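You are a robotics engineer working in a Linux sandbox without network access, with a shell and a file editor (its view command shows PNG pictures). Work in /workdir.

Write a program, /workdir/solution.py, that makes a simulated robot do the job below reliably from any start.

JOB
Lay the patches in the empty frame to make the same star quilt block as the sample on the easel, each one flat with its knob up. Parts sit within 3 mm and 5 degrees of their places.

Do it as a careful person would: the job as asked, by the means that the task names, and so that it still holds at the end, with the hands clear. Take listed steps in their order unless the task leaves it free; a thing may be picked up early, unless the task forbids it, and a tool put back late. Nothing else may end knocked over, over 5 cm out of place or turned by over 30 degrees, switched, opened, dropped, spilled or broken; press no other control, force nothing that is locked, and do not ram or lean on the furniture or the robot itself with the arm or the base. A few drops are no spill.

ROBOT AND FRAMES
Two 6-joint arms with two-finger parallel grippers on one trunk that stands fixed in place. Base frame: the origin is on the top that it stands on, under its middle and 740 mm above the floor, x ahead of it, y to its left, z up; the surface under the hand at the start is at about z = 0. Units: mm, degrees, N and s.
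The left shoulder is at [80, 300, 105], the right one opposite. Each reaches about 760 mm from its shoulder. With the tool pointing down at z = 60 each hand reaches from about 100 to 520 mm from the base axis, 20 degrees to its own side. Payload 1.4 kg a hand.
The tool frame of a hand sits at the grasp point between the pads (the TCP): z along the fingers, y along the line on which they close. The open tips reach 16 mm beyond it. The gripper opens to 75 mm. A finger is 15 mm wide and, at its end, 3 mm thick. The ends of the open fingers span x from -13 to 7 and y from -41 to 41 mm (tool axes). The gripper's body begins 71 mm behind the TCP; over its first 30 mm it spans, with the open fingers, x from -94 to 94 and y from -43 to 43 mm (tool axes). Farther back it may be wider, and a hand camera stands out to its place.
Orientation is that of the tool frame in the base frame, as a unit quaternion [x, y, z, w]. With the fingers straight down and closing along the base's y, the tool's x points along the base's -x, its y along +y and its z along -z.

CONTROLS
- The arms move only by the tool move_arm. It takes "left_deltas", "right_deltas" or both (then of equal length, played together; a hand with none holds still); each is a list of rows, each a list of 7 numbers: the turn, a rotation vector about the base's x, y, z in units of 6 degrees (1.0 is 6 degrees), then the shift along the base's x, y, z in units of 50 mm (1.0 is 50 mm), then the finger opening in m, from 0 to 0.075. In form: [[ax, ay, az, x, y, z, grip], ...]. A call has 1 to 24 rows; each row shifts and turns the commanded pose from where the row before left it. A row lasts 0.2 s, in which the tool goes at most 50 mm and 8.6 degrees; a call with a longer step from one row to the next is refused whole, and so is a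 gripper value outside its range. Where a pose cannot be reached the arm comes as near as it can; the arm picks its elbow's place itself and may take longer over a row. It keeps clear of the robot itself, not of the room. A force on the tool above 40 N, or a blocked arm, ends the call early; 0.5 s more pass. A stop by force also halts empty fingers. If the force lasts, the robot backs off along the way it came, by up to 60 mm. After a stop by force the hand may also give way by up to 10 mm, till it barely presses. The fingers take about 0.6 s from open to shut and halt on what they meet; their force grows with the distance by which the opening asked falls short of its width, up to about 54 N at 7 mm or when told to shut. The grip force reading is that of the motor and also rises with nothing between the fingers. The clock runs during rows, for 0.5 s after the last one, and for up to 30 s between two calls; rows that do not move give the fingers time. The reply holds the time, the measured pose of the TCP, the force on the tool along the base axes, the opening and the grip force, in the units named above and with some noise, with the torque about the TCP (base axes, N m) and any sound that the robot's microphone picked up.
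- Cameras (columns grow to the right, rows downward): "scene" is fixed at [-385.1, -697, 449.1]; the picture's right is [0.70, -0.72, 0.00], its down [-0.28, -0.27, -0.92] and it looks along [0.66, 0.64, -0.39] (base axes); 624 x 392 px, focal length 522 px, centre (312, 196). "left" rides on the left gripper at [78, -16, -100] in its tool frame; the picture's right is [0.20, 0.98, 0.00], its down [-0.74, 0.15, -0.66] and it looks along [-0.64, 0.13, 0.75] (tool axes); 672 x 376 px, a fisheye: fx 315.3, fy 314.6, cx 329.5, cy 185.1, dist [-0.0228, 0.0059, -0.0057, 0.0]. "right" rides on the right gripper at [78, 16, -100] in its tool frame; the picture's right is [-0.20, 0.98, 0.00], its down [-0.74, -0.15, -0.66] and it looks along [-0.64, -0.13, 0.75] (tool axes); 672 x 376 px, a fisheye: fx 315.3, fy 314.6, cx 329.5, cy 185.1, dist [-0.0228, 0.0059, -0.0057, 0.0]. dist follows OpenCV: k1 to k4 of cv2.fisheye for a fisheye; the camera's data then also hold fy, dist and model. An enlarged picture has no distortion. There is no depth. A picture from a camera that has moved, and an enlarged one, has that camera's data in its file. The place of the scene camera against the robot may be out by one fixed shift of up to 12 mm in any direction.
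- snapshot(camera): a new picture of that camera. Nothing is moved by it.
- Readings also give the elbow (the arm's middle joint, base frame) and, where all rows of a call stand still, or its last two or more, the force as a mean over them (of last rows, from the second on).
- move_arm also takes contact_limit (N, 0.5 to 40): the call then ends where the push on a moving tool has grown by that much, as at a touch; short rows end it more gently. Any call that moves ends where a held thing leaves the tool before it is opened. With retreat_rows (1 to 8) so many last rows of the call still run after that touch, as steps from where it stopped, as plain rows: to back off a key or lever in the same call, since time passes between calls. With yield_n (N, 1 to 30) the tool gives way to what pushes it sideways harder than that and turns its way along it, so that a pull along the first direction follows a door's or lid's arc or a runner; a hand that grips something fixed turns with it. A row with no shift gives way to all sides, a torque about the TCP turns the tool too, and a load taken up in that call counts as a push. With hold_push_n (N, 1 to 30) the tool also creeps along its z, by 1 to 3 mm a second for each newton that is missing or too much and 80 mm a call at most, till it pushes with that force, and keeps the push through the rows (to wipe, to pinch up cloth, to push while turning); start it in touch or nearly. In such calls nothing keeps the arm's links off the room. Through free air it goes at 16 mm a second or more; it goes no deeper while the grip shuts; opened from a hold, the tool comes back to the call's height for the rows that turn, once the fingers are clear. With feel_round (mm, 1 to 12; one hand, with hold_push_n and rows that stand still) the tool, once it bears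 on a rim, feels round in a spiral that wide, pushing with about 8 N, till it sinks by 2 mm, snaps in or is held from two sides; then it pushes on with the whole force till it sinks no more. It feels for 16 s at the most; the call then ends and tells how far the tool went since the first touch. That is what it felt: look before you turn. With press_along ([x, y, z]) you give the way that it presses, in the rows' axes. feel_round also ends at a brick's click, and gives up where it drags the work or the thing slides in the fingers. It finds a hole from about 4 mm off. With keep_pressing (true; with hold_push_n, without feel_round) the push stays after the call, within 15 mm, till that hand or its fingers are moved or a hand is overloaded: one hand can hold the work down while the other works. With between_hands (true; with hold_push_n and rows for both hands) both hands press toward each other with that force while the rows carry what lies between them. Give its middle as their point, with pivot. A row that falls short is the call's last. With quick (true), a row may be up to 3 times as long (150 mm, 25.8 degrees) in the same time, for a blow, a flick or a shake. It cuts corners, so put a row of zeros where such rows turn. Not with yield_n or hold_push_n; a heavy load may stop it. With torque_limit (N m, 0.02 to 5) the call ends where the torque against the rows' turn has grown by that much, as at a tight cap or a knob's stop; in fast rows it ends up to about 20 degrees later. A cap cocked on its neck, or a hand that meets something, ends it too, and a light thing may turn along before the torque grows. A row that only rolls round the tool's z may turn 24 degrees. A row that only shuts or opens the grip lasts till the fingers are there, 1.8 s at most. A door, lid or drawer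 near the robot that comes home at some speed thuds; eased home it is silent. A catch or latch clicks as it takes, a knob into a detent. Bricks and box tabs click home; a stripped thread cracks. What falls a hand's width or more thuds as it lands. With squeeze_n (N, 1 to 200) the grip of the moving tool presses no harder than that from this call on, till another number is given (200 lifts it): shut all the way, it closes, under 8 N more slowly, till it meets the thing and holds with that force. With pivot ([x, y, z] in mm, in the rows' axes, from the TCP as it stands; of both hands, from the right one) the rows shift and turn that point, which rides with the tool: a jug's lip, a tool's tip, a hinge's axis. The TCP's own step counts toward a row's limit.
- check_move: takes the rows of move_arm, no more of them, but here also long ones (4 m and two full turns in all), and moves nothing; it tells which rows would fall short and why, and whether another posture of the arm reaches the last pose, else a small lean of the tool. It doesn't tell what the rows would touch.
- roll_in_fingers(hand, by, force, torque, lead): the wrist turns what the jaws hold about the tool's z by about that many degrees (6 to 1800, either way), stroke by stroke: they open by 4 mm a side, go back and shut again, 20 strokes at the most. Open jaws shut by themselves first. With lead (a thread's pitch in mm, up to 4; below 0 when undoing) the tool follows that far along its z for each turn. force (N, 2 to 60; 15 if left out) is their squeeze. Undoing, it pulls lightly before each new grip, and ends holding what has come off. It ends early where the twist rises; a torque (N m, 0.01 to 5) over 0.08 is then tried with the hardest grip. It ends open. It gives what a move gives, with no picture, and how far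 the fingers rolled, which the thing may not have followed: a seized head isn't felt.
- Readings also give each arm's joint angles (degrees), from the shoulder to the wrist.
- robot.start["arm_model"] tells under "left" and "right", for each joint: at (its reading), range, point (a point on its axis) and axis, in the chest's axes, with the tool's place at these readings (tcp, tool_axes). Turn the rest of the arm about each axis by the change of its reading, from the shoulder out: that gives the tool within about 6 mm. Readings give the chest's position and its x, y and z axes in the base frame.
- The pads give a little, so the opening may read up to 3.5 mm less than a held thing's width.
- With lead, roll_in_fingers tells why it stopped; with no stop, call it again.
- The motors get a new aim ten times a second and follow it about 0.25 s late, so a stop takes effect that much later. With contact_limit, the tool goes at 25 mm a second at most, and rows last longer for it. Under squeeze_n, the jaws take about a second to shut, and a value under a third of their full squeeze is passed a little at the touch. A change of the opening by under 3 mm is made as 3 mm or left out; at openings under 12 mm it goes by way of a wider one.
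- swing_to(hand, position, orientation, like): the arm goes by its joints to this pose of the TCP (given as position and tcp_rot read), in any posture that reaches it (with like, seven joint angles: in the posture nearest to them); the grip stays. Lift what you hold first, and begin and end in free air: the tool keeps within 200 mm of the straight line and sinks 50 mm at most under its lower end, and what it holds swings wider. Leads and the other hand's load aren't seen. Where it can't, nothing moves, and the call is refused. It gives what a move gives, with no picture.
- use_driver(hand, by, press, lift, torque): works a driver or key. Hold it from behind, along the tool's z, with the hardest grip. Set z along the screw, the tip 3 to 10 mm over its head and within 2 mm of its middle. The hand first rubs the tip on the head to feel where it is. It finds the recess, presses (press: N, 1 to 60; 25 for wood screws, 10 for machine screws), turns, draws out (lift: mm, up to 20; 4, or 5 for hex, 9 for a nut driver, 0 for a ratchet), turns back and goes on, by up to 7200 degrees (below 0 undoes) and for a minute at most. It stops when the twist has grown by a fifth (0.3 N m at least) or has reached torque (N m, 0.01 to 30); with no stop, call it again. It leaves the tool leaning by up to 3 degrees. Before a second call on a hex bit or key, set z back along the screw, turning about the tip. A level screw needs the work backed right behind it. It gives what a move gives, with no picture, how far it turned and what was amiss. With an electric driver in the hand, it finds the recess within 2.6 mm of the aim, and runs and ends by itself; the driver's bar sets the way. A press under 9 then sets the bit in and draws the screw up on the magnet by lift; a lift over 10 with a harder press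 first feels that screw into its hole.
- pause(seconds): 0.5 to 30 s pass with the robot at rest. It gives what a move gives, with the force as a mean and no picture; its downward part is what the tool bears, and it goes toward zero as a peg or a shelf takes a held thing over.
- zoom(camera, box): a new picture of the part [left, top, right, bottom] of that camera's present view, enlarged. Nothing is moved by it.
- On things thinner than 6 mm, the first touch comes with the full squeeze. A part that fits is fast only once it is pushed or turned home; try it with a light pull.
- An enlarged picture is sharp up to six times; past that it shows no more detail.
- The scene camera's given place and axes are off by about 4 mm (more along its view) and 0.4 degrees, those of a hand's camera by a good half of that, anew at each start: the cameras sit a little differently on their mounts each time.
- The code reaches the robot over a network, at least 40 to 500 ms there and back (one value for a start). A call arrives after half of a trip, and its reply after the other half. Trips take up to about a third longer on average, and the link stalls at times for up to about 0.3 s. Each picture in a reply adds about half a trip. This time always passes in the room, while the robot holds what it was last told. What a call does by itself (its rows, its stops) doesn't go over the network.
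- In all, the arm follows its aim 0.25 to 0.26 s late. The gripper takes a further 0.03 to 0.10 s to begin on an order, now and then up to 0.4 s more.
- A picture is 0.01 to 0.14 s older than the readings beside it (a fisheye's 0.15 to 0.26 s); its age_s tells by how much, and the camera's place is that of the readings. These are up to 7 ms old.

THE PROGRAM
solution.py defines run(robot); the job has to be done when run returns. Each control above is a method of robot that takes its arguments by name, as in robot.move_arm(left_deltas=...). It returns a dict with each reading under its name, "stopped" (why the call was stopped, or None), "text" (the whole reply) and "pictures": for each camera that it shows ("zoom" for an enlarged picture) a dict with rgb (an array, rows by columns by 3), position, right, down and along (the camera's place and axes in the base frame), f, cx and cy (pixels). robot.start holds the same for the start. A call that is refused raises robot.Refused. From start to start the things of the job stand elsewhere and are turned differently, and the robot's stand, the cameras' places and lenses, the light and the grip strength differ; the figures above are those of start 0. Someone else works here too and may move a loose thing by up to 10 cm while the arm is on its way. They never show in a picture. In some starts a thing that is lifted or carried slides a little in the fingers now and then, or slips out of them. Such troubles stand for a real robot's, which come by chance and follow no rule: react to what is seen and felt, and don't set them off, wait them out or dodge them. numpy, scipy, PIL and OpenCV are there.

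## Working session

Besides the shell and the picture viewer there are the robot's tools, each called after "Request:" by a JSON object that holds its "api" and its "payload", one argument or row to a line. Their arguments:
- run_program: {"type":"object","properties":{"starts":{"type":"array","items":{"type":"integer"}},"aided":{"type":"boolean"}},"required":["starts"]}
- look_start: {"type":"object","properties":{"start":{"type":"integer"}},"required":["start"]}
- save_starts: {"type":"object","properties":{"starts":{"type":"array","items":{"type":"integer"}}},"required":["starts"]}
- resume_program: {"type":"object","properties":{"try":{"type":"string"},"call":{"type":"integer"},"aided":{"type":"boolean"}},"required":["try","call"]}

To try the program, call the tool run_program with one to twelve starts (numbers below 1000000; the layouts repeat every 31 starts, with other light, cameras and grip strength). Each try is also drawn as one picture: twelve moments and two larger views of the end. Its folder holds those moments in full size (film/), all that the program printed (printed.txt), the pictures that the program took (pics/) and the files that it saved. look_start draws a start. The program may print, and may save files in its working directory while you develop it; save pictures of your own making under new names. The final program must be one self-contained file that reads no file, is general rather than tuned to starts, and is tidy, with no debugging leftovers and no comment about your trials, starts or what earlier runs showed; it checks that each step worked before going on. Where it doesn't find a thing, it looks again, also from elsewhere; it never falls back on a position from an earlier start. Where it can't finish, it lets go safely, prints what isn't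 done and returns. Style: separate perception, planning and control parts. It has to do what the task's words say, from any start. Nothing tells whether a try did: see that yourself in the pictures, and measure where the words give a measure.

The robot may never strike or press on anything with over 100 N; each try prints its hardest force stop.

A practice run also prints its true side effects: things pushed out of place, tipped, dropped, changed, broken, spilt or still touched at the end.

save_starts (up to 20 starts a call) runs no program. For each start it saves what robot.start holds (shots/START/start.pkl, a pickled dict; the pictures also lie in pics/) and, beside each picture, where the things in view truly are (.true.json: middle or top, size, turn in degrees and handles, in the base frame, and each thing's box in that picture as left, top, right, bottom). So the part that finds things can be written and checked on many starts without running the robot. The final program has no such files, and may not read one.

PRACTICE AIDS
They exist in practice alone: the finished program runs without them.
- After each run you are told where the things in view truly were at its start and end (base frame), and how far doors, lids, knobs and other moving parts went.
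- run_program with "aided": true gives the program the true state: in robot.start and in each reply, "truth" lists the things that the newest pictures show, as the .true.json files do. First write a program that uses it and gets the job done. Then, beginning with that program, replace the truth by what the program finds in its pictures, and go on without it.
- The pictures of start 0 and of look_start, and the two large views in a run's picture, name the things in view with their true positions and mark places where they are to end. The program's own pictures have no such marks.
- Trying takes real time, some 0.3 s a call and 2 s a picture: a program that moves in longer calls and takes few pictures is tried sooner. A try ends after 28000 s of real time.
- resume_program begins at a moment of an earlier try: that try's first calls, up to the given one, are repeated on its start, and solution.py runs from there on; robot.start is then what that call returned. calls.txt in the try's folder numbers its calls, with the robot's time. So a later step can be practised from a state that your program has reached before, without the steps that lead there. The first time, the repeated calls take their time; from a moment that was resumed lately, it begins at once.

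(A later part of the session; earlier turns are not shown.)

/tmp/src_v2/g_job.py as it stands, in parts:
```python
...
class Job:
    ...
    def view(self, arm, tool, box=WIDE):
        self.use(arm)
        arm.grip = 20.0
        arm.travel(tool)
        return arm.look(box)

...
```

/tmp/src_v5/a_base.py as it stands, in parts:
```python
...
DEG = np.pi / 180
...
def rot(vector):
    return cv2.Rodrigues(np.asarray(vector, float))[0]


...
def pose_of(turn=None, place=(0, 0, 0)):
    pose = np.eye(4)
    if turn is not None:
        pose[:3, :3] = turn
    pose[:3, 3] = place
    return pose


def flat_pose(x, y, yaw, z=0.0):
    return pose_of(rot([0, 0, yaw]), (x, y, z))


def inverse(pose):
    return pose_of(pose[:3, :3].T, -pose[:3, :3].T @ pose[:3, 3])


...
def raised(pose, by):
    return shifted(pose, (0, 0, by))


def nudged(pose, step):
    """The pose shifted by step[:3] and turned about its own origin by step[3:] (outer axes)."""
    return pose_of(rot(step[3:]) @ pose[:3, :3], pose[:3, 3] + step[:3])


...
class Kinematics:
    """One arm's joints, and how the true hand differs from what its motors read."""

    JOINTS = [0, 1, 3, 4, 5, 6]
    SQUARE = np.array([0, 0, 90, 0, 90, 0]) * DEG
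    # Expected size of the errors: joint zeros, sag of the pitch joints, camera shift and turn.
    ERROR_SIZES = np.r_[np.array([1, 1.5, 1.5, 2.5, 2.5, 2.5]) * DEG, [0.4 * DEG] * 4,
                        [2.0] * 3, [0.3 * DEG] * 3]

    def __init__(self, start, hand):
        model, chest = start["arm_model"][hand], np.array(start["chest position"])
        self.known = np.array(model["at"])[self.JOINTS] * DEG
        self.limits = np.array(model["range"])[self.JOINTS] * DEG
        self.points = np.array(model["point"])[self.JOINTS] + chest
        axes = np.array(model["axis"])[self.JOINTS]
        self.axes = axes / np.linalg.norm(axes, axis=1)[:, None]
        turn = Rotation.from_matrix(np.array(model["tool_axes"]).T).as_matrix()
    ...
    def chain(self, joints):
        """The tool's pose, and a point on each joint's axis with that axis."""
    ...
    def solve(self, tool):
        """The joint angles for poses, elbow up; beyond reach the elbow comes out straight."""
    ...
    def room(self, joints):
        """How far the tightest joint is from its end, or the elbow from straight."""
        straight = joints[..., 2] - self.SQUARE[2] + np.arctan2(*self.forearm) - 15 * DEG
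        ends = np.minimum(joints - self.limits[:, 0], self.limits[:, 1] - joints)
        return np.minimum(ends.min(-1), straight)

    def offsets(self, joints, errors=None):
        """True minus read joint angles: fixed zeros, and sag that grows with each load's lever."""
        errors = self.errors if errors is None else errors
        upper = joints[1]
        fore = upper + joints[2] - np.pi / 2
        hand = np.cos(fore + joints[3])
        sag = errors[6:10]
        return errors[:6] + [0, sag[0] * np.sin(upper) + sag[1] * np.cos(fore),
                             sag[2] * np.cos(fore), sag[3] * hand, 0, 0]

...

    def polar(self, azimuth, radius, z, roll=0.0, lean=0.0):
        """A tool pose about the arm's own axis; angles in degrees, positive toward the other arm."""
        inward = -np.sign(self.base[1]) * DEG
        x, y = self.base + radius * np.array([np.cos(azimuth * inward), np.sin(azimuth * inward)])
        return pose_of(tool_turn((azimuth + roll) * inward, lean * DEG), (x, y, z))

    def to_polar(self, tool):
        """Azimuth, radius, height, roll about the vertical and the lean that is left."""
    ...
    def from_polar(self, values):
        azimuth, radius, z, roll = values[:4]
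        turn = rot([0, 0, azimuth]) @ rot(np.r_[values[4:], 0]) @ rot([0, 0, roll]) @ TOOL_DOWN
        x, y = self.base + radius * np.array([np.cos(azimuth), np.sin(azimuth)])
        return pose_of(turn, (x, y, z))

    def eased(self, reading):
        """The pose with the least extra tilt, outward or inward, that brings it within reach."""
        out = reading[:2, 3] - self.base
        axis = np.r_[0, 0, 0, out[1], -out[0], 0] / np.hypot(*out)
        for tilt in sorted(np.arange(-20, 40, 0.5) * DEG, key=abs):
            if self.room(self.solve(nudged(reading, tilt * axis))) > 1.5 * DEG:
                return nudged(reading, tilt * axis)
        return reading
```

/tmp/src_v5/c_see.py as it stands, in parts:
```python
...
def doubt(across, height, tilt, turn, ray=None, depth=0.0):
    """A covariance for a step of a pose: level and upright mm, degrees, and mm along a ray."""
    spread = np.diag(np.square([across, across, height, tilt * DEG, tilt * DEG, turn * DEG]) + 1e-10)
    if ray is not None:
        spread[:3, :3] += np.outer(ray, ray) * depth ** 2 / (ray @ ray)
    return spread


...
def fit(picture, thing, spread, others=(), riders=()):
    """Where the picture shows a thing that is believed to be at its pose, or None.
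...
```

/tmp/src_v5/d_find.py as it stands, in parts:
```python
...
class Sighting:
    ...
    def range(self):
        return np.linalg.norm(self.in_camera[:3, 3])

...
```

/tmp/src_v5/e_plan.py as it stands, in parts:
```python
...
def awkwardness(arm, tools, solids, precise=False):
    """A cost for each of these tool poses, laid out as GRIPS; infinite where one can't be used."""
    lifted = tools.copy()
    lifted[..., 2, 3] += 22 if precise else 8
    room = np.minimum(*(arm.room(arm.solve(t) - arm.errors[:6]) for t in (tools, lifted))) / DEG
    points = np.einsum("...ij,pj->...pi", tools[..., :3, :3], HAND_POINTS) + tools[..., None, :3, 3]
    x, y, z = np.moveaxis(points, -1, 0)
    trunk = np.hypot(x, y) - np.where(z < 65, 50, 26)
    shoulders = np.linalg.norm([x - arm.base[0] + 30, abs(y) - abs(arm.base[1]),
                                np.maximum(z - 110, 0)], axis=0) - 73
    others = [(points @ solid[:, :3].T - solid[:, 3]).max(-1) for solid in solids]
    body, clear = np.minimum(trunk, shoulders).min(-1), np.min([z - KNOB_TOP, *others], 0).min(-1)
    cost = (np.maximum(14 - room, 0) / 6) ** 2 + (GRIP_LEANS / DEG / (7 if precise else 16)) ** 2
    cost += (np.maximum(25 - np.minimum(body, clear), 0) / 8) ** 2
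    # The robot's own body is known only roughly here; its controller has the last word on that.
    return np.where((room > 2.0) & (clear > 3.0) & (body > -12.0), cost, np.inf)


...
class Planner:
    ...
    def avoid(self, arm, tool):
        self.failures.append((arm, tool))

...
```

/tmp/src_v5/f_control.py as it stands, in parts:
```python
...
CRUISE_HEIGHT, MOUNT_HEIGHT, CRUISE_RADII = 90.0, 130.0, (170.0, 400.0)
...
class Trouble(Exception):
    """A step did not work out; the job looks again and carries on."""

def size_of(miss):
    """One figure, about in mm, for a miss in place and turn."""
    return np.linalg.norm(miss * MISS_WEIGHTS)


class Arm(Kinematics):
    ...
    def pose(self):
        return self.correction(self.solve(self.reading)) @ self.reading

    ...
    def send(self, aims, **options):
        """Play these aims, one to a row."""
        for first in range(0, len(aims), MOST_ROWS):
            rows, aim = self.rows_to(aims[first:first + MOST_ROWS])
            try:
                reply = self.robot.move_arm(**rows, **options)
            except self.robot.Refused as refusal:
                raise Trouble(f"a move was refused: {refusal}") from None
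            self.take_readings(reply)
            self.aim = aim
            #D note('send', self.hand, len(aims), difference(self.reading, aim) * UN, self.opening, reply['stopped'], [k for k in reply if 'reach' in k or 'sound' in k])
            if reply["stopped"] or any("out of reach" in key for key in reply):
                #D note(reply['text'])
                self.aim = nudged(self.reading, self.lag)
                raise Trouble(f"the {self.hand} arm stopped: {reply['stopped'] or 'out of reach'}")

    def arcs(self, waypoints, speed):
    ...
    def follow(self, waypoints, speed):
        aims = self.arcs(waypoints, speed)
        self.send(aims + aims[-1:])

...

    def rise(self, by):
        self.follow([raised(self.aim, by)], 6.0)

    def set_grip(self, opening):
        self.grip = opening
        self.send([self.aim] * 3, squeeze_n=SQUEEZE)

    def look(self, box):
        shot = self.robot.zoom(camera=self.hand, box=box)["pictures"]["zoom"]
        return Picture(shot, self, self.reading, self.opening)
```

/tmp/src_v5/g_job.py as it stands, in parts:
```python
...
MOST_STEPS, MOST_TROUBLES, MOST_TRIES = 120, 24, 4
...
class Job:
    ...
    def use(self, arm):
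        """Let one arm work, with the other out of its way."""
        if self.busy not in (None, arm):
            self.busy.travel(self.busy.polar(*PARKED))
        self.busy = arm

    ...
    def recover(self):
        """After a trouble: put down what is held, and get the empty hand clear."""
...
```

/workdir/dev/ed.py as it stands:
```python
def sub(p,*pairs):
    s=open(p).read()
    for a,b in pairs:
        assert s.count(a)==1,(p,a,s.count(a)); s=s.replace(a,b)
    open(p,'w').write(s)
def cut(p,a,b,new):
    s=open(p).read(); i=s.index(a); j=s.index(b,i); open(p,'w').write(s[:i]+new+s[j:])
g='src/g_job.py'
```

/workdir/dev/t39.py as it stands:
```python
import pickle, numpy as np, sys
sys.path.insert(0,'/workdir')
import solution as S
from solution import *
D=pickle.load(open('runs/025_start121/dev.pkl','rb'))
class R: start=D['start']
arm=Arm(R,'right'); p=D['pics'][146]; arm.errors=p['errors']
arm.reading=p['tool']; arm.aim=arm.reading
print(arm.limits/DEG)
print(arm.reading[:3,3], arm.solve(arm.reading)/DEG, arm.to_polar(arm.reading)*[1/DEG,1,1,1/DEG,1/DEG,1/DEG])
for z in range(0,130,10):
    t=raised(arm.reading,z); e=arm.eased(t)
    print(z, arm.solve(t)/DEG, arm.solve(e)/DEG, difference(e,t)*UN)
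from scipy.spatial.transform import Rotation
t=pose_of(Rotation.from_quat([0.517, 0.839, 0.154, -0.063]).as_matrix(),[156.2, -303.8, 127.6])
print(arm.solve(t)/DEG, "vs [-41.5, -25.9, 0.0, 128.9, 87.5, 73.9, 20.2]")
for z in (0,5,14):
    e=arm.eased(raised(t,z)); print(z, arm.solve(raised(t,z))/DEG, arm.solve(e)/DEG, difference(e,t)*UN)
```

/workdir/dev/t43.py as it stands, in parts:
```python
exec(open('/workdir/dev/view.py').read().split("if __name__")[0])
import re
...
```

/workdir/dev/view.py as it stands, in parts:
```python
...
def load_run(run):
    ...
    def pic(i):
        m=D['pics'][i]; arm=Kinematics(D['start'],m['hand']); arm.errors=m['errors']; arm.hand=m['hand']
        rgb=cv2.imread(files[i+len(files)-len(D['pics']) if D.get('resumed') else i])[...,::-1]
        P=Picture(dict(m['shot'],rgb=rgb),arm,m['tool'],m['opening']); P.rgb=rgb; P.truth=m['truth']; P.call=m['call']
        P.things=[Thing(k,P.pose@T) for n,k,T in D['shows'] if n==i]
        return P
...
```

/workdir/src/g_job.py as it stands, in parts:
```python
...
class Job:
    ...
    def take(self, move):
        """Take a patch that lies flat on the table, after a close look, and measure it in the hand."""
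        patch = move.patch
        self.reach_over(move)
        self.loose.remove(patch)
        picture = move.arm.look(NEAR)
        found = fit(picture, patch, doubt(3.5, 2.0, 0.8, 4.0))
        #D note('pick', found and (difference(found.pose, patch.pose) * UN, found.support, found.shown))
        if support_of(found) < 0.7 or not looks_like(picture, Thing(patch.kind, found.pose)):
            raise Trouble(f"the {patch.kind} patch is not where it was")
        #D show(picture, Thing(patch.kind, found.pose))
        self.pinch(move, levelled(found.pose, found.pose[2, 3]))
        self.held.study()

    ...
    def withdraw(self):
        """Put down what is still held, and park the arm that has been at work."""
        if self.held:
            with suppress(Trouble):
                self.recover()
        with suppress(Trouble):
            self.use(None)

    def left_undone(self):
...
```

```bash
cd /workdir; export OMP_NUM_THREADS=1 OPENBLAS_NUM_THREADS=1; cat > /tmp/e1.py <<'E'
exec(open('dev/ed.py').read())
a='src/a_base.py'
sub(a,('''    # Expected size of the errors: joint zeros, sag of the pitch joints, camera shift and turn.
    ERROR_SIZES = np.r_[np.array([1, 1.5, 1.5, 2.5, 2.5, 2.5]) * DEG, [0.4 * DEG] * 4,
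                        [2.0] * 3, [0.3 * DEG] * 3]
''','''    # Expected errors: joint zeros, sag of the pitch joints, camera shift and turn, tilt of the mount.
    ERROR_SIZES = np.r_[np.array([1, 1.5, 1.5, 2.5, 2.5, 2.5]) * DEG, [0.4 * DEG] * 4,
                        [2.0] * 3, [0.3 * DEG] * 3, 0.3 * DEG, 1.5 * DEG]
'''))
cut(a,'    def offsets(self','    def polar(self','''    def offsets(self, joints, errors):
        """True minus read joint angles: fixed zeros, and sag that grows with each load's lever."""
        upper = joints[1]
        fore = upper + joints[2] - np.pi / 2
        hand = np.cos(fore + joints[3])
        sag = errors[6:10]
        return errors[:6] + [0, sag[0] * np.sin(upper) + sag[1] * np.cos(fore),
                             sag[2] * np.cos(fore), sag[3] * hand, 0, 0]

    def mount(self, errors):
        """The tilt of the whole arm about its foot."""
        foot = flat_pose(*self.base, 0)
        return foot @ pose_of(rot([*errors[16:], 0])) @ inverse(foot)

    def correction(self, joints, errors=None):
        """What takes a pose as read at these joint angles to the true one."""
        errors = self.errors if errors is None else errors
        true = self.mount(errors) @ self.chain(joints + self.offsets(joints, errors))[0]
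        return true @ inverse(self.chain(joints)[0])

    def camera_pose(self, joints, read, errors=None):
        errors = self.errors if errors is None else errors
        return self.correction(joints, errors) @ read @ pose_of(rot(errors[13:16]), errors[10:13])

    def true_joints(self, tool):
        return self.solve(inverse(self.mount(self.errors)) @ tool)

    def reading_for(self, tool):
        """What the motors read when the hand truly has this pose."""
        joints = self.true_joints(tool)
        return inverse(self.correction(joints - self.offsets(joints, self.errors))) @ tool

''')
s=open(a).read(); s=s[:s.index('    def eased(self')]+'''    def eased(self, reading):
        """The pose with the least extra tilt that brings it within reach, or else the joints' end."""
        joints, margin = self.solve(reading), 1.5 * DEG
        axis = np.r_[0, 0, 0, np.sin(joints[0]), -np.cos(joints[0]), 0]
        for tilt in sorted(np.arange(-20, 40, 0.5) * DEG, key=abs):
            if self.room(self.solve(nudged(reading, tilt * axis))) > margin:
                return nudged(reading, tilt * axis)
        within = np.clip(joints, *(self.limits + [margin, -margin]).T)
        return self.chain(within)[0] @ inverse(self.chain(joints)[0]) @ reading
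'''
open(a,'w').write(s)
sub('src/e_plan.py',("arm.room(arm.solve(t) - arm.errors[:6]) for t in (tools, lifted))) / DEG","arm.room(arm.true_joints(t) - arm.errors[:6]) for t in (tools, lifted)))\n    room /= DEG"))
sub('dev/view.py',("arm.errors=m['errors'];","arm.errors=np.r_[m['errors'],0,0][:18];"))
E
python3 /tmp/e1.py; grep -n "joints_for\|\.offsets" src/*.py; python3 dev/build.py; sed -i "s/arm.errors=p\['errors'\]/arm.errors=np.r_[p['errors'],0,0]/" dev/t39.py; python3 dev/t39.py
```

```text
src/a_base.py:183:        true = self.mount(errors) @ self.chain(joints + self.offsets(joints, errors))[0]
src/a_base.py:196:        return inverse(self.correction(joints - self.offsets(joints, self.errors))) @ tool
1985 lines
[[-148.  173.]
 [ -88.  118.]
 [   2.  175.]
 [ -88.   88.]
 [   2.  178.]
 [-118.  118.]]
[ 154.9 -304.    39.5] [-36.1 -13.1 143.2  67.3  78.5  26.8] [ -2.4  95.   39.5 -62.3  19.2   7.8]
0 [-36.1 -13.1 143.2  67.3  78.5  26.8] [-36.1 -13.1 143.2  67.3  78.5  26.8] [0. 0. 0. 0. 0. 0.]
10 [-36.1 -14.3 141.6  70.1  78.5  26.8] [-36.1 -14.3 141.6  70.1  78.5  26.8] [0. 0. 0. 0. 0. 0.]
20 [-36.1 -15.3 139.8  72.8  78.5  26.8] [-36.1 -15.3 139.8  72.8  78.5  26.8] [0. 0. 0. 0. 0. 0.]
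30 [-36.1 -16.2 138.   75.5  78.5  26.8] [-36.1 -16.2 138.   75.5  78.5  26.8] [0. 0. 0. 0. 0. 0.]
40 [-36.1 -16.9 136.2  78.1  78.5  26.8] [-36.1 -16.9 136.2  78.1  78.5  26.8] [0. 0. 0. 0. 0. 0.]
50 [-36.1 -17.5 134.3  80.7  78.5  26.8] [-36.1 -17.5 134.3  80.7  78.5  26.8] [0. 0. 0. 0. 0. 0.]
60 [-36.1 -18.  132.3  83.2  78.5  26.8] [-36.1 -18.  132.3  83.2  78.5  26.8] [0. 0. 0. 0. 0. 0.]
70 [-36.1 -18.4 130.3  85.6  78.5  26.8] [-36.1 -18.4 130.3  85.6  78.5  26.8] [0. 0. 0. 0. 0. 0.]
80 [-36.1 -18.7 128.2  88.   78.5  26.8] [-36.1 -24.3 129.3  86.4  78.5  26.8] [ 0.   0.   0.  -3.5 -4.9  0. ]
90 [-36.1 -18.9 126.   90.3  78.5  26.8] [-36.1 -31.6 128.5  86.5  78.5  26.8] [  0.    0.    0.   -8.2 -11.3  -0. ]
100 [-36.1 -19.  123.8  92.6  78.5  26.8] [-36.1 -38.1 127.6  86.4  78.5  26.8] [  0.    0.    0.  -12.7 -17.4   0. ]
110 [-36.1 -19.  121.5  94.9  78.5  26.8] [-36.1 -42.9 126.4  86.4  78.5  26.8] [  0.    0.    0.  -16.2 -22.2  -0. ]
120 [-36.1 -18.9 119.2  97.1  78.5  26.8] [-36.1 -47.  125.   86.3  78.5  26.8] [  0.    0.    0.  -19.4 -26.7  -0. ]
[-41.5 -25.9 128.9  87.5  73.8  20.3] vs [-41.5, -25.9, 0.0, 128.9, 87.5, 73.9, 20.2]
0 [-41.5 -25.9 128.9  87.5  73.8  20.3] [-41.5 -29.6 129.6  86.4  73.8  20.3] [ 0.   0.   0.  -2.6 -3.  -0. ]
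5 [-41.5 -25.9 127.8  88.6  73.8  20.3] [-41.5 -33.1 129.1  86.5  73.8  20.3] [ 0.   0.   5.  -5.3 -6.   0. ]
14 [-41.5 -25.8 125.7  90.6  73.8  20.3] [-41.5 -38.6 128.1  86.5  73.8  20.3] [  0.    0.   14.   -9.6 -10.9   0. ]
```

```bash
cd /workdir; export OMP_NUM_THREADS=1 OPENBLAS_NUM_THREADS=1; cat > /tmp/e2.py <<'E'
exec(open('dev/ed.py').read())
f='src/f_control.py'
sub(f,('''def size_of(miss):''','''class OutOfReach(Trouble):
    """A joint's end or the robot's own body is in the way."""


def size_of(miss):'''),
('''                raise Trouble(f"the {self.hand} arm stopped: {reply['stopped'] or 'out of reach'}")
''','''                if reply["stopped"]:
                    raise Trouble(reply["stopped"])
                raise OutOfReach(f"a pose is out of the {self.hand} arm's reach")
'''),
('''    def rise(self, by):
        self.follow([raised(self.aim, by)], 6.0)
''','''    def rise(self, by):
        """Go straight up; where the reach ends, go on toward its middle."""
        try:
            self.follow([raised(self.aim, by)], 6.0)
        except OutOfReach:
            way = self.to_polar(self.aim)
            way[1:3] += np.clip(np.mean(CRUISE_RADII) - way[1], -25, 25), by / 2
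            self.follow([self.from_polar(way)], 6.0)
'''))
sub(g,('''        found = fit(picture, patch, doubt(3.5, 2.0, 0.8, 4.0))
''','''        ray = patch.pose[:3, 3] - picture.eye
        found = max((fit(picture, patch, doubt(3.5, 2.0, 0.8, 4.0, ray, depth)) for depth in (7, 0)),
                    key=support_of)
'''),
('''        if self.held:
            with suppress(Trouble):
                self.recover()
        with suppress(Trouble):
            self.use(None)
''','''        for _ in range(MOST_TRIES):
            try:
                if self.held:
                    self.recover()
                self.use(None)
            except Trouble:
                self.planner.avoid(self.busy, self.busy.goal)
                with suppress(Trouble):
                    self.busy.rise(14)
'''))
E
python3 /tmp/e2.py; python3 dev/build.py; grep -n "stopped\|out of reach" dev/ev.py
```

```text
2003 lines
```

Request:
{"api": "run_program", "payload": {
  "starts": [121,124,125,126,127,128,129,130,131,132,133,134]
}}

```text
start 121: the program ran to its end; ended at 947 s after 482 calls; force stops 0; side effects: none; picture: runs/026_start121/film.png
truly, at the start (base frame, mm): centre patch middle [385.0, 81.0, 11.0], turned 12.0 degrees; blue point patch middle [240.0, 129.0, 11.0], turned -61.0 degrees; blue point patch middle [372.0, -535.0, 11.0], turned -85.0 degrees; blue point patch middle [212.0, 24.0, 11.0], turned 21.0 degrees; blue point patch middle [163.0, -308.0, 11.0], turned -90.0 degrees; green point patch middle [184.0, -481.0, 11.0], turned 28.0 degrees; green point patch middle [170.0, 224.0, 11.0], turned -170.0 degrees; green point patch middle [514.0, -258.0, 11.0], turned 152.0 degrees; green point patch middle [428.0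, -344.0, 11.0], turned -22.0 degrees; large triangle patch middle [446.0, 239.0, 11.0], turned 4.0 degrees; large triangle patch middle [506.0, -120.0, 11.0], turned -6.0 degrees; large triangle patch middle [145.0, -576.0, 11.0], turned -72.0 degrees; large triangle patch middle [342.0, -441.0, 11.0], turned -177.0 degrees; corner patch middle [467.0, -517.0, 11.0], turned -40.0 degrees; corner patch middle [510.0, 25.0, 11.0], turned -76.0 degrees; corner patch middle [515.0, -340.0, 11.0], turned 88.0 degrees
truly, at the end (base frame, mm): centre patch middle [311.0, -150.0, 19.0], turned 0.0 degrees; blue point patch middle [287.0, -84.0, 19.0], turned 0.0 degrees; blue point patch middle [243.0, -174.0, 19.0], turned 90.0 degrees; blue point patch middle [377.0, -128.0, 19.0], turned -90.0 degrees; blue point patch middle [332.0, -218.0, 19.0], turned -179.0 degrees; green point patch middle [333.0, -83.0, 19.0], turned 1.0 degrees; green point patch middle [287.0, -216.0, 19.0], turned 180.0 degrees; green point patch middle [244.0, -127.0, 19.0], turned 90.0 degrees; green point patch middle [377.0, -173.0, 19.0], turned -90.0 degrees; large triangle patch middle [309.0, -219.0, 19.0], turned -180.0 degrees; large triangle patch middle [309.0, -82.0, 19.0], turned 0.0 degrees; large triangle patch middle [241.0, -150.0, 19.0], turned 90.0 degrees; large triangle patch middle [379.0, -150.0, 19.0], turned -90.0 degrees; corner patch middle [242.0, -218.0, 19.0], turned 90.0 degrees; corner patch middle [378.0, -83.0, 19.0], turned -90.0 degrees; corner patch middle [378.0, -218.0, 19.0], turned -90.0 degrees
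laid 17 worst 2.0

start 124: the program ran to its end; ended at 872 s after 484 calls; force stops 0; side effects: none; picture: runs/026_start124/film.png
truly, at the start (base frame, mm): centre patch middle [244.0, 288.0, 11.0], turned -117.0 degrees; blue point patch middle [88.0, -111.0, 11.0], turned -122.0 degrees; blue point patch middle [293.0, -494.0, 11.0], turned 140.0 degrees; blue point patch middle [255.0, 63.0, 11.0], turned 38.0 degrees; blue point patch middle [250.0, -286.0, 11.0], turned 117.0 degrees; green point patch middle [123.0, -199.0, 11.0], turned 55.0 degrees; green point patch middle [346.0, 211.0, 11.0], turned 9.0 degrees; green point patch middle [364.0, 62.0, 11.0], turned 74.0 degrees; large triangle patch middle [481.0, 310.0, 11.0], turned -118.0 degrees; large triangle patch middle [458.0, -272.0, 11.0], turned 8.0 degrees; large triangle patch middle [302.0, -401.0, 11.0], turned 152.0 degrees; large triangle patch middle [491.0, -151.0, 11.0], turned 86.0 degrees; corner patch middle [129.0, -433.0, 11.0], turned 12.0 degrees; corner patch middle [116.0, 135.0, 11.0], turned 141.0 degrees; corner patch middle [605.0, 74.0, 11.0], turned 30.0 degrees; corner patch middle [407.0, -468.0, 11.0], turned -42.0 degrees
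truly, at the end (base frame, mm): centre patch middle [310.0, -100.0, 19.0], turned -180.0 degrees; blue point patch middle [333.0, -167.0, 19.0], turned 179.0 degrees; blue point patch middle [243.0, -124.0, 19.0], turned 90.0 degrees; blue point patch middle [287.0, -34.0, 19.0], turned 0.0 degrees; blue point patch middle [378.0, -76.0, 19.0], turned -90.0 degrees; green point patch middle [378.0, -124.0, 19.0], turned -90.0 degrees; green point patch middle [244.0, -76.0, 19.0], turned 90.0 degrees; green point patch middle [333.0, -34.0, 19.0], turned 0.0 degrees; green point patch middle [286.0, -168.0, 19.0], turned 180.0 degrees; large triangle patch middle [310.0, -32.0, 19.0], turned 0.0 degrees; large triangle patch middle [379.0, -100.0, 19.0], turned -90.0 degrees; large triangle patch middle [242.0, -100.0, 19.0], turned 90.0 degrees; large triangle patch middle [310.0, -168.0, 19.0], turned 180.0 degrees; corner patch middle [378.0, -32.0, 19.0], turned 90.0 degrees; corner patch middle [242.0, -32.0, 19.0], turned 180.0 degrees; corner patch middle [378.0, -168.0, 19.0], turned -90.0 degrees
laid 17 worst 1.5

start 125: the program ran to its end; ended at 1069 s after 483 calls; force stops 0; side effects: none; picture: runs/026_start125/film.png
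truly, at the start (base frame, mm): centre patch middle [526.0, 413.0, 11.0], turned 4.0 degrees; blue point patch middle [179.0, 422.0, 11.0], turned -104.0 degrees; blue point patch middle [179.0, 14.0, 11.0], turned 154.0 degrees; blue point patch middle [335.0, 587.0, 11.0], turned -138.0 degrees; blue point patch middle [340.0, -210.0, 11.0], turned -60.0 degrees; green point patch middle [267.0, 477.0, 11.0], turned -85.0 degrees; green point patch middle [284.0, 388.0, 11.0], turned -131.0 degrees; green point patch middle [479.0, 134.0, 11.0], turned -122.0 degrees; large triangle patch middle [406.0, 439.0, 11.0], turned -130.0 degrees; large triangle patch middle [444.0, -79.0, 11.0], turned 85.0 degrees; large triangle patch middle [514.0, 283.0, 11.0], turned 30.0 degrees; corner patch middle [369.0, 0.0, 11.0], turned -2.0 degrees; corner patch middle [162.0, 507.0, 11.0], turned 107.0 degrees; corner patch middle [476.0, 582.0, 11.0], turned 177.0 degrees; corner patch middle [366.0, -72.0, 11.0], turned 155.0 degrees; fabric bundle middle [300.0, -350.0, 18.0], turned -6.0 degrees
truly, at the end (base frame, mm): centre patch middle [310.0, 200.0, 19.0], turned 0.0 degrees; blue point patch middle [287.0, 268.0, 19.0], turned 0.0 degrees; blue point patch middle [377.0, 224.0, 19.0], turned -90.0 degrees; blue point patch middle [243.0, 176.0, 19.0], turned 90.0 degrees; blue point patch middle [334.0, 132.0, 19.0], turned -179.0 degrees; green point patch middle [287.0, 134.0, 19.0], turned -180.0 degrees; green point patch middle [377.0, 177.0, 19.0], turned -90.0 degrees; green point patch middle [333.0, 267.0, 19.0], turned 1.0 degrees; green point patch middle [243.0, 222.0, 19.0], turned 89.0 degrees; large triangle patch middle [379.0, 201.0, 19.0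], turned -90.0 degrees; large triangle patch middle [308.0, 132.0, 19.0], turned -180.0 degrees; large triangle patch middle [242.0, 200.0, 19.0], turned 90.0 degrees; large triangle patch middle [309.0, 269.0, 19.0], turned 0.0 degrees; corner patch middle [378.0, 268.0, 19.0], turned 0.0 degrees; corner patch middle [242.0, 268.0, 19.0], turned 180.0 degrees; corner patch middle [378.0, 132.0, 19.0], turned 90.0 degrees
laid 17 worst 1.8

start 126: the program ran to its end; ended at 1136 s after 577 calls; force stops 0; side effects: none; picture: runs/026_start126/film.png
truly, at the start (base frame, mm): centre patch middle [560.0, 208.0, 11.0], turned 27.0 degrees; blue point patch middle [269.0, 159.0, 11.0], turned -47.0 degrees; blue point patch middle [299.0, -276.0, 11.0], turned 12.0 degrees; blue point patch middle [443.0, 166.0, 11.0], turned -166.0 degrees; blue point patch middle [190.0, -180.0, 11.0], turned -98.0 degrees; green point patch middle [457.0, -407.0, 11.0], turned 60.0 degrees; green point patch middle [538.0, 446.0, 11.0], turned -39.0 degrees; green point patch middle [494.0, 85.0, 11.0], turned -92.0 degrees; green point patch middle [115.0, 0.0, 11.0], turned -102.0 degrees; large triangle patch middle [337.0, 448.0, 11.0], turned 138.0 degrees; large triangle patch middle [484.0, -162.0, 11.0], turned 146.0 degrees; large triangle patch middle [265.0, -433.0, 11.0], turned 6.0 degrees; large triangle patch middle [490.0, -43.0, 11.0], turned 171.0 degrees; corner patch middle [460.0, -261.0, 11.0], turned -94.0 degrees; corner patch middle [395.0, 298.0, 11.0], turned -7.0 degrees; corner patch middle [256.0, 307.0, 11.0], turned 97.0 degrees
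truly, at the end (base frame, mm): centre patch middle [310.0, -1.0, 19.0], turned 0.0 degrees; blue point patch middle [377.0, 23.0, 19.0], turned -90.0 degrees; blue point patch middle [243.0, -23.0, 19.0], turned 90.0 degrees; blue point patch middle [286.0, 66.0, 19.0], turned -1.0 degrees; blue point patch middle [334.0, -68.0, 19.0], turned 180.0 degrees; green point patch middle [378.0, -23.0, 19.0], turned -90.0 degrees; green point patch middle [287.0, -68.0, 19.0], turned 180.0 degrees; green point patch middle [243.0, 25.0, 19.0], turned 90.0 degrees; green point patch middle [334.0, 67.0, 19.0], turned 0.0 degrees; large triangle patch middle [378.0, 0.0, 19.0], turned -90.0 degrees; large triangle patch middle [241.0, 0.0, 19.0], turned 90.0 degrees; large triangle patch middle [311.0, -69.0, 19.0], turned -180.0 degrees; large triangle patch middle [310.0, 68.0, 19.0], turned 0.0 degrees; corner patch middle [242.0, -68.0, 19.0], turned 0.0 degrees; corner patch middle [378.0, 68.0, 19.0], turned -90.0 degrees; corner patch middle [242.0, 68.0, 19.0], turned 180.0 degrees
laid 17 worst 1.5

start 127: the program ran to its end; ended at 988 s after 506 calls; force stops 0; side effects: none; picture: runs/026_start127/film.png
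truly, at the start (base frame, mm): centre patch middle [541.0, 170.0, 11.0], turned -76.0 degrees; blue point patch middle [179.0, -315.0, 11.0], turned 16.0 degrees; blue point patch middle [412.0, 192.0, 11.0], turned 177.0 degrees; green point patch middle [178.0, -459.0, 11.0], turned 62.0 degrees; green point patch middle [113.0, 177.0, 11.0], turned 51.0 degrees; green point patch middle [512.0, 23.0, 11.0], turned 91.0 degrees; large triangle patch middle [482.0, 295.0, 11.0], turned -132.0 degrees; large triangle patch middle [382.0, -280.0, 11.0], turned -69.0 degrees; large triangle patch middle [516.0, -255.0, 11.0], turned 113.0 degrees; large triangle patch middle [495.0, -117.0, 11.0], turned -2.0 degrees; corner patch middle [290.0, -235.0, 11.0], turned 0.0 degrees; corner patch middle [266.0, 131.0, 11.0], turned 112.0 degrees; corner patch middle [229.0, 399.0, 11.0], turned -68.0 degrees; corner patch middle [414.0, -442.0, 11.0], turned -136.0 degrees; thread spool middle [460.0, 480.0, 25.0], turned -90.0 degrees; thread spool middle [600.0, 270.0, 25.0], turned -90.0 degrees
truly, at the end (base frame, mm): centre patch middle [310.0, -50.0, 19.0], turned 90.0 degrees; blue point patch middle [242.0, -74.0, 19.0], turned 90.0 degrees; blue point patch middle [334.0, -116.0, 19.0], turned -180.0 degrees; blue point patch middle [287.0, 17.0, 19.0], turned 0.0 degrees; blue point patch middle [376.0, -27.0, 19.0], turned -90.0 degrees; green point patch middle [377.0, -73.0, 19.0], turned -90.0 degrees; green point patch middle [242.0, -26.0, 19.0], turned 90.0 degrees; green point patch middle [286.0, -117.0, 19.0], turned -180.0 degrees; green point patch middle [332.0, 16.0, 19.0], turned 0.0 degrees; large triangle patch middle [309.0, 18.0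, 19.0], turned 0.0 degrees; large triangle patch middle [379.0, -50.0, 19.0], turned -90.0 degrees; large triangle patch middle [242.0, -50.0, 19.0], turned 90.0 degrees; large triangle patch middle [310.0, -118.0, 19.0], turned -180.0 degrees; corner patch middle [242.0, -118.0, 19.0], turned -180.0 degrees; corner patch middle [378.0, 18.0, 19.0], turned 90.0 degrees; corner patch middle [242.0, 18.0, 19.0], turned 0.0 degrees
laid 17 worst 1.4

start 128: the program ran to its end; ended at 978 s after 526 calls; force stops 0; side effects: none; picture: runs/026_start128/film.png
truly, at the start (base frame, mm): centre patch middle [410.0, 131.0, 11.0], turned -80.0 degrees; blue point patch middle [508.0, 91.0, 11.0], turned 38.0 degrees; blue point patch middle [350.0, -469.0, 11.0], turned 149.0 degrees; blue point patch middle [184.0, 210.0, 11.0], turned -118.0 degrees; blue point patch middle [302.0, -251.0, 11.0], turned 110.0 degrees; green point patch middle [296.0, 62.0, 11.0], turned -142.0 degrees; green point patch middle [253.0, 175.0, 11.0], turned -83.0 degrees; large triangle patch middle [426.0, 239.0, 11.0], turned -22.0 degrees; large triangle patch middle [167.0, -344.0, 11.0], turned 172.0 degrees; large triangle patch middle [428.0, -352.0, 11.0], turned 154.0 degrees; large triangle patch middle [505.0, -124.0, 11.0], turned -29.0 degrees; corner patch middle [61.0, -150.0, 11.0], turned -79.0 degrees; corner patch middle [504.0, 12.0, 11.0], turned 132.0 degrees; corner patch middle [385.0, 367.0, 11.0], turned -70.0 degrees; corner patch middle [390.0, -259.0, 11.0], turned -18.0 degrees; thread spool middle [460.0, 430.0, 25.0], turned -90.0 degrees
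truly, at the end (base frame, mm): centre patch middle [309.0, -100.0, 19.0], turned 90.0 degrees; blue point patch middle [334.0, -167.0, 19.0], turned 180.0 degrees; blue point patch middle [377.0, -78.0, 19.0], turned -91.0 degrees; blue point patch middle [288.0, -33.0, 19.0], turned 0.0 degrees; blue point patch middle [242.0, -125.0, 19.0], turned 90.0 degrees; green point patch middle [376.0, -123.0, 19.0], turned -89.0 degrees; green point patch middle [242.0, -77.0, 19.0], turned 90.0 degrees; green point patch middle [333.0, -32.0, 19.0], turned 0.0 degrees; green point patch middle [286.0, -167.0, 19.0], turned -180.0 degrees; large triangle patch middle [310.0, -31.0, 19.0], turned 0.0 degrees; large triangle patch middle [242.0, -101.0, 19.0], turned 90.0 degrees; large triangle patch middle [379.0, -101.0, 19.0], turned -90.0 degrees; large triangle patch middle [310.0, -169.0, 19.0], turned -180.0 degrees; corner patch middle [242.0, -168.0, 19.0], turned 90.0 degrees; corner patch middle [378.0, -168.0, 19.0], turned 90.0 degrees; corner patch middle [378.0, -32.0, 19.0], turned -90.0 degrees
laid 17 worst 1.4

start 129: the program ran to its end; ended at 890 s after 455 calls; force stops 0; side effects: none; picture: runs/026_start129/film.png
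truly, at the start (base frame, mm): centre patch middle [533.0, -50.0, 11.0], turned -101.0 degrees; blue point patch middle [103.0, 11.0, 11.0], turned -39.0 degrees; blue point patch middle [499.0, -508.0, 11.0], turned 180.0 degrees; blue point patch middle [103.0, 174.0, 11.0], turned 66.0 degrees; blue point patch middle [476.0, -183.0, 11.0], turned 67.0 degrees; green point patch middle [264.0, -380.0, 11.0], turned -47.0 degrees; green point patch middle [398.0, 115.0, 11.0], turned -136.0 degrees; green point patch middle [122.0, -189.0, 11.0], turned -2.0 degrees; green point patch middle [387.0, -389.0, 11.0], turned 81.0 degrees; large triangle patch middle [534.0, 82.0, 11.0], turned 97.0 degrees; large triangle patch middle [487.0, -340.0, 11.0], turned 81.0 degrees; large triangle patch middle [435.0, -614.0, 11.0], turned -161.0 degrees; large triangle patch middle [365.0, -6.0, 11.0], turned 10.0 degrees; corner patch middle [138.0, -388.0, 11.0], turned -74.0 degrees; corner patch middle [271.0, 144.0, 11.0], turned -114.0 degrees; corner patch middle [400.0, 207.0, 11.0], turned 24.0 degrees
truly, at the end (base frame, mm): centre patch middle [310.0, -200.0, 19.0], turned -180.0 degrees; blue point patch middle [334.0, -267.0, 19.0], turned 179.0 degrees; blue point patch middle [243.0, -224.0, 19.0], turned 90.0 degrees; blue point patch middle [287.0, -133.0, 19.0], turned 0.0 degrees; blue point patch middle [376.0, -177.0, 19.0], turned -90.0 degrees; green point patch middle [333.0, -133.0, 19.0], turned 0.0 degrees; green point patch middle [244.0, -176.0, 19.0], turned 91.0 degrees; green point patch middle [287.0, -267.0, 19.0], turned 180.0 degrees; green point patch middle [378.0, -223.0, 19.0], turned -90.0 degrees; large triangle patch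 middle [311.0, -269.0, 19.0], turned 180.0 degrees; large triangle patch middle [379.0, -201.0, 19.0], turned -90.0 degrees; large triangle patch middle [242.0, -201.0, 19.0], turned 90.0 degrees; large triangle patch middle [310.0, -132.0, 19.0], turned 0.0 degrees; corner patch middle [242.0, -268.0, 19.0], turned 180.0 degrees; corner patch middle [242.0, -132.0, 19.0], turned -90.0 degrees; corner patch middle [378.0, -268.0, 19.0], turned -90.0 degrees
laid 17 worst 1.5

start 130: the program ran to its end; ended at 978 s after 448 calls; force stops 0; side effects: none; picture: runs/026_start130/film.png
truly, at the start (base frame, mm): centre patch middle [507.0, 15.0, 11.0], turned 124.0 degrees; blue point patch middle [351.0, -332.0, 11.0], turned -131.0 degrees; blue point patch middle [378.0, 64.0, 11.0], turned -105.0 degrees; blue point patch middle [125.0, -195.0, 11.0], turned -105.0 degrees; green point patch middle [190.0, -476.0, 11.0], turned -91.0 degrees; green point patch middle [356.0, 276.0, 11.0], turned 4.0 degrees; green point patch middle [87.0, 12.0, 11.0], turned 180.0 degrees; large triangle patch middle [362.0, 185.0, 11.0], turned 97.0 degrees; large triangle patch middle [498.0, -403.0, 11.0], turned -7.0 degrees; large triangle patch middle [414.0, -526.0, 11.0], turned -175.0 degrees; large triangle patch middle [492.0, -241.0, 11.0], turned -165.0 degrees; corner patch middle [272.0, -442.0, 11.0], turned -44.0 degrees; corner patch middle [243.0, 112.0, 11.0], turned -167.0 degrees; corner patch middle [200.0, 189.0, 11.0], turned -129.0 degrees; corner patch middle [270.0, -334.0, 11.0], turned 117.0 degrees; thread spool middle [460.0, 380.0, 25.0], turned -90.0 degrees
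truly, at the end (base frame, mm): centre patch middle [310.0, -150.0, 19.0], turned 90.0 degrees; blue point patch middle [243.0, -174.0, 19.0], turned 90.0 degrees; blue point patch middle [377.0, -126.0, 19.0], turned -90.0 degrees; blue point patch middle [287.0, -84.0, 19.0], turned 0.0 degrees; blue point patch middle [334.0, -218.0, 19.0], turned -180.0 degrees; green point patch middle [378.0, -173.0, 19.0], turned -91.0 degrees; green point patch middle [243.0, -126.0, 19.0], turned 89.0 degrees; green point patch middle [287.0, -218.0, 19.0], turned 180.0 degrees; green point patch middle [333.0, -82.0, 19.0], turned 0.0 degrees; large triangle patch middle [309.0, -82.0, 19.0], turned 0.0 degrees; large triangle patch middle [242.0, -151.0, 19.0], turned 90.0 degrees; large triangle patch middle [311.0, -219.0, 19.0], turned -180.0 degrees; large triangle patch middle [379.0, -148.0, 19.0], turned -90.0 degrees; corner patch middle [378.0, -82.0, 19.0], turned -90.0 degrees; corner patch middle [242.0, -82.0, 19.0], turned -90.0 degrees; corner patch middle [378.0, -218.0, 19.0], turned 180.0 degrees
laid 17 worst 1.8

start 131: the program ran to its end; ended at 1388 s after 615 calls; force stops 0; side effects: none; picture: runs/026_start131/film.png
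truly, at the start (base frame, mm): centre patch middle [457.0, 357.0, 11.0], turned -79.0 degrees; blue point patch middle [229.0, 138.0, 11.0], turned -88.0 degrees; blue point patch middle [91.0, -52.0, 11.0], turned 139.0 degrees; blue point patch middle [333.0, 293.0, 11.0], turned 117.0 degrees; blue point patch middle [142.0, -369.0, 11.0], turned -17.0 degrees; green point patch middle [186.0, -296.0, 11.0], turned 137.0 degrees; green point patch middle [157.0, 238.0, 11.0], turned -158.0 degrees; green point patch middle [461.0, 138.0, 11.0], turned 89.0 degrees; green point patch middle [457.0, -472.0, 11.0], turned -58.0 degrees; large triangle patch middle [331.0, 394.0, 11.0], turned 145.0 degrees; large triangle patch middle [424.0, -242.0, 11.0], turned 81.0 degrees; large triangle patch middle [432.0, -364.0, 11.0], turned -176.0 degrees; large triangle patch middle [498.0, -121.0, 11.0], turned -35.0 degrees; corner patch middle [323.0, -400.0, 11.0], turned -43.0 degrees; corner patch middle [151.0, 28.0, 11.0], turned 6.0 degrees; corner patch middle [504.0, 25.0, 11.0], turned -87.0 degrees
truly, at the end (base frame, mm): centre patch middle [310.0, -51.0, 19.0], turned -91.0 degrees; blue point patch middle [287.0, 17.0, 19.0], turned 0.0 degrees; blue point patch middle [243.0, -74.0, 19.0], turned 90.0 degrees; blue point patch middle [376.0, -26.0, 19.0], turned -91.0 degrees; blue point patch middle [334.0, -117.0, 19.0], turned 179.0 degrees; green point patch middle [244.0, -26.0, 19.0], turned 90.0 degrees; green point patch middle [285.0, -117.0, 19.0], turned 180.0 degrees; green point patch middle [331.0, 16.0, 19.0], turned -1.0 degrees; green point patch middle [378.0, -72.0, 19.0], turned -90.0 degrees; large triangle patch middle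 [310.0, 18.0, 19.0], turned 0.0 degrees; large triangle patch middle [378.0, -49.0, 19.0], turned -90.0 degrees; large triangle patch middle [242.0, -50.0, 19.0], turned 90.0 degrees; large triangle patch middle [310.0, -118.0, 19.0], turned -180.0 degrees; corner patch middle [242.0, -118.0, 19.0], turned 90.0 degrees; corner patch middle [242.0, 18.0, 19.0], turned 90.0 degrees; corner patch middle [378.0, -118.0, 19.0], turned 90.0 degrees
laid 17 worst 2.1

start 132: the program ran to its end; ended at 1153 s after 602 calls; force stops 0; side effects: qb left0 is still touched; picture: runs/026_start132/film.png
truly, at the start (base frame, mm): centre patch middle [406.0, 140.0, 11.0], turned -151.0 degrees; blue point patch middle [-18.0, -212.0, 11.0], turned -141.0 degrees; blue point patch middle [552.0, 184.0, 11.0], turned -118.0 degrees; blue point patch middle [34.0, -112.0, 11.0], turned 23.0 degrees; green point patch middle [457.0, -255.0, 11.0], turned 84.0 degrees; green point patch middle [271.0, 127.0, 11.0], turned -107.0 degrees; green point patch middle [105.0, -72.0, 11.0], turned -157.0 degrees; green point patch middle [368.0, -267.0, 11.0], turned 140.0 degrees; large triangle patch middle [379.0, 319.0, 11.0], turned -100.0 degrees; large triangle patch middle [358.0, -475.0, 11.0], turned -37.0 degrees; large triangle patch middle [399.0, -371.0, 11.0], turned -96.0 degrees; large triangle patch middle [441.0, -164.0, 11.0], turned 8.0 degrees; corner patch middle [491.0, -333.0, 11.0], turned -56.0 degrees; corner patch middle [201.0, 277.0, 11.0], turned 5.0 degrees; corner patch middle [282.0, 285.0, 11.0], turned 112.0 degrees; corner patch middle [213.0, -273.0, 11.0], turned -174.0 degrees
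truly, at the end (base frame, mm): centre patch middle [261.0, -49.0, 19.0], turned 180.0 degrees; blue point patch middle [36.0, 92.0, 113.0], turned -20.0 degrees; blue point patch middle [-18.0, -212.0, 11.0], turned -141.0 degrees; blue point patch middle [327.0, -27.0, 19.0], turned -91.0 degrees; blue point patch middle [236.0, 18.0, 19.0], turned 0.0 degrees; green point patch middle [194.0, -27.0, 19.0], turned 90.0 degrees; green point patch middle [328.0, -74.0, 19.0], turned -90.0 degrees; green point patch middle [87.0, -15.0, 11.0], turned -152.0 degrees; green point patch middle [284.0, 18.0, 19.0], turned 0.0 degrees; large triangle patch middle [329.0, -50.0, 19.0], turned -90.0 degrees; large triangle patch middle [260.0, -118.0, 19.0], turned -180.0 degrees; large triangle patch middle [261.0, 18.0, 19.0], turned 0.0 degrees; large triangle patch middle [192.0, -50.0, 19.0], turned 90.0 degrees; corner patch middle [192.0, -118.0, 19.0], turned 90.0 degrees; corner patch middle [192.0, 18.0, 19.0], turned 90.0 degrees; corner patch middle [328.0, 18.0, 19.0], turned 90.0 degrees
Not done: a pose is out of the right arm's reach.
Not done: a blue patch is not in the frame.
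Not done: a green patch is not in the frame.
Not done: a blue patch is not in the frame.
laid 14 worst 1.5

start 133: the program ran to its end; ended at 1028 s after 499 calls; force stops 0; side effects: none; picture: runs/026_start133/film.png
truly, at the start (base frame, mm): centre patch middle [334.0, 216.0, 11.0], turned -6.0 degrees; blue point patch middle [136.0, 66.0, 11.0], turned -177.0 degrees; blue point patch middle [98.0, -76.0, 11.0], turned -43.0 degrees; blue point patch middle [238.0, 178.0, 11.0], turned 133.0 degrees; blue point patch middle [220.0, -367.0, 11.0], turned 109.0 degrees; green point patch middle [358.0, -429.0, 11.0], turned -4.0 degrees; green point patch middle [147.0, 233.0, 11.0], turned -103.0 degrees; green point patch middle [466.0, 266.0, 11.0], turned -103.0 degrees; green point patch middle [470.0, -189.0, 11.0], turned -43.0 degrees; large triangle patch middle [449.0, 449.0, 11.0], turned 95.0 degrees; large triangle patch middle [504.0, -350.0, 11.0], turned 28.0 degrees; large triangle patch middle [403.0, -328.0, 11.0], turned -79.0 degrees; large triangle patch middle [469.0, 56.0, 11.0], turned 91.0 degrees; corner patch middle [321.0, -347.0, 11.0], turned -39.0 degrees; corner patch middle [259.0, 418.0, 11.0], turned 129.0 degrees; corner patch middle [226.0, -259.0, 11.0], turned -89.0 degrees
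truly, at the end (base frame, mm): centre patch middle [310.0, 1.0, 19.0], turned -90.0 degrees; blue point patch middle [287.0, 67.0, 19.0], turned 0.0 degrees; blue point patch middle [243.0, -23.0, 19.0], turned 90.0 degrees; blue point patch middle [379.0, 24.0, 19.0], turned -90.0 degrees; blue point patch middle [333.0, -66.0, 19.0], turned -180.0 degrees; green point patch middle [243.0, 23.0, 19.0], turned 90.0 degrees; green point patch middle [286.0, -66.0, 19.0], turned -180.0 degrees; green point patch middle [377.0, -24.0, 19.0], turned -90.0 degrees; green point patch middle [334.0, 67.0, 19.0], turned 0.0 degrees; large triangle patch middle [378.0, -1.0, 19.0], turned -90.0 degrees; large triangle patch middle [310.0, -68.0, 19.0], turned -179.0 degrees; large triangle patch middle [241.0, 1.0, 19.0], turned 90.0 degrees; large triangle patch middle [309.0, 69.0, 19.0], turned 0.0 degrees; corner patch middle [242.0, 68.0, 19.0], turned -1.0 degrees; corner patch middle [378.0, -68.0, 19.0], turned 90.0 degrees; corner patch middle [378.0, 68.0, 19.0], turned 90.0 degrees
laid 17 worst 1.9

start 134: the program ran to its end; ended at 840 s after 476 calls; force stops 0; side effects: none; picture: runs/026_start134/film.png
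truly, at the start (base frame, mm): centre patch middle [495.0, -89.0, 11.0], turned 120.0 degrees; blue point patch middle [267.0, -23.0, 11.0], turned -52.0 degrees; blue point patch middle [383.0, -622.0, 11.0], turned -26.0 degrees; blue point patch middle [152.0, 29.0, 11.0], turned 110.0 degrees; blue point patch middle [63.0, -445.0, 11.0], turned 74.0 degrees; green point patch middle [214.0, -473.0, 11.0], turned -72.0 degrees; green point patch middle [442.0, 30.0, 11.0], turned 141.0 degrees; green point patch middle [340.0, -30.0, 11.0], turned 164.0 degrees; green point patch middle [423.0, -191.0, 11.0], turned 99.0 degrees; large triangle patch middle [457.0, 177.0, 11.0], turned 163.0 degrees; large triangle patch middle [423.0, -406.0, 11.0], turned -103.0 degrees; large triangle patch middle [440.0, -282.0, 11.0], turned 92.0 degrees; corner patch middle [422.0, -526.0, 11.0], turned 112.0 degrees; corner patch middle [90.0, -52.0, 11.0], turned 31.0 degrees; corner patch middle [54.0, 145.0, 11.0], turned -67.0 degrees; corner patch middle [314.0, -520.0, 11.0], turned 127.0 degrees
truly, at the end (base frame, mm): centre patch middle [260.0, -248.0, 19.0], turned 90.0 degrees; blue point patch middle [237.0, -182.0, 19.0], turned 0.0 degrees; blue point patch middle [193.0, -274.0, 19.0], turned 89.0 degrees; blue point patch middle [327.0, -227.0, 19.0], turned -90.0 degrees; blue point patch middle [284.0, -316.0, 19.0], turned -179.0 degrees; green point patch middle [193.0, -228.0, 19.0], turned 90.0 degrees; green point patch middle [236.0, -318.0, 19.0], turned -180.0 degrees; green point patch middle [326.0, -274.0, 19.0], turned -90.0 degrees; green point patch middle [283.0, -182.0, 19.0], turned 0.0 degrees; large triangle patch middle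 [261.0, -318.0, 19.0], turned 180.0 degrees; large triangle patch middle [260.0, -182.0, 19.0], turned 0.0 degrees; large triangle patch middle [192.0, -250.0, 19.0], turned 90.0 degrees; large triangle patch middle [328.0, -250.0, 19.0], turned -90.0 degrees; corner patch middle [192.0, -182.0, 19.0], turned 180.0 degrees; corner patch middle [328.0, -318.0, 19.0], turned -90.0 degrees; corner patch middle [192.0, -318.0, 19.0], turned 180.0 degrees
laid 17 worst 2.0
```

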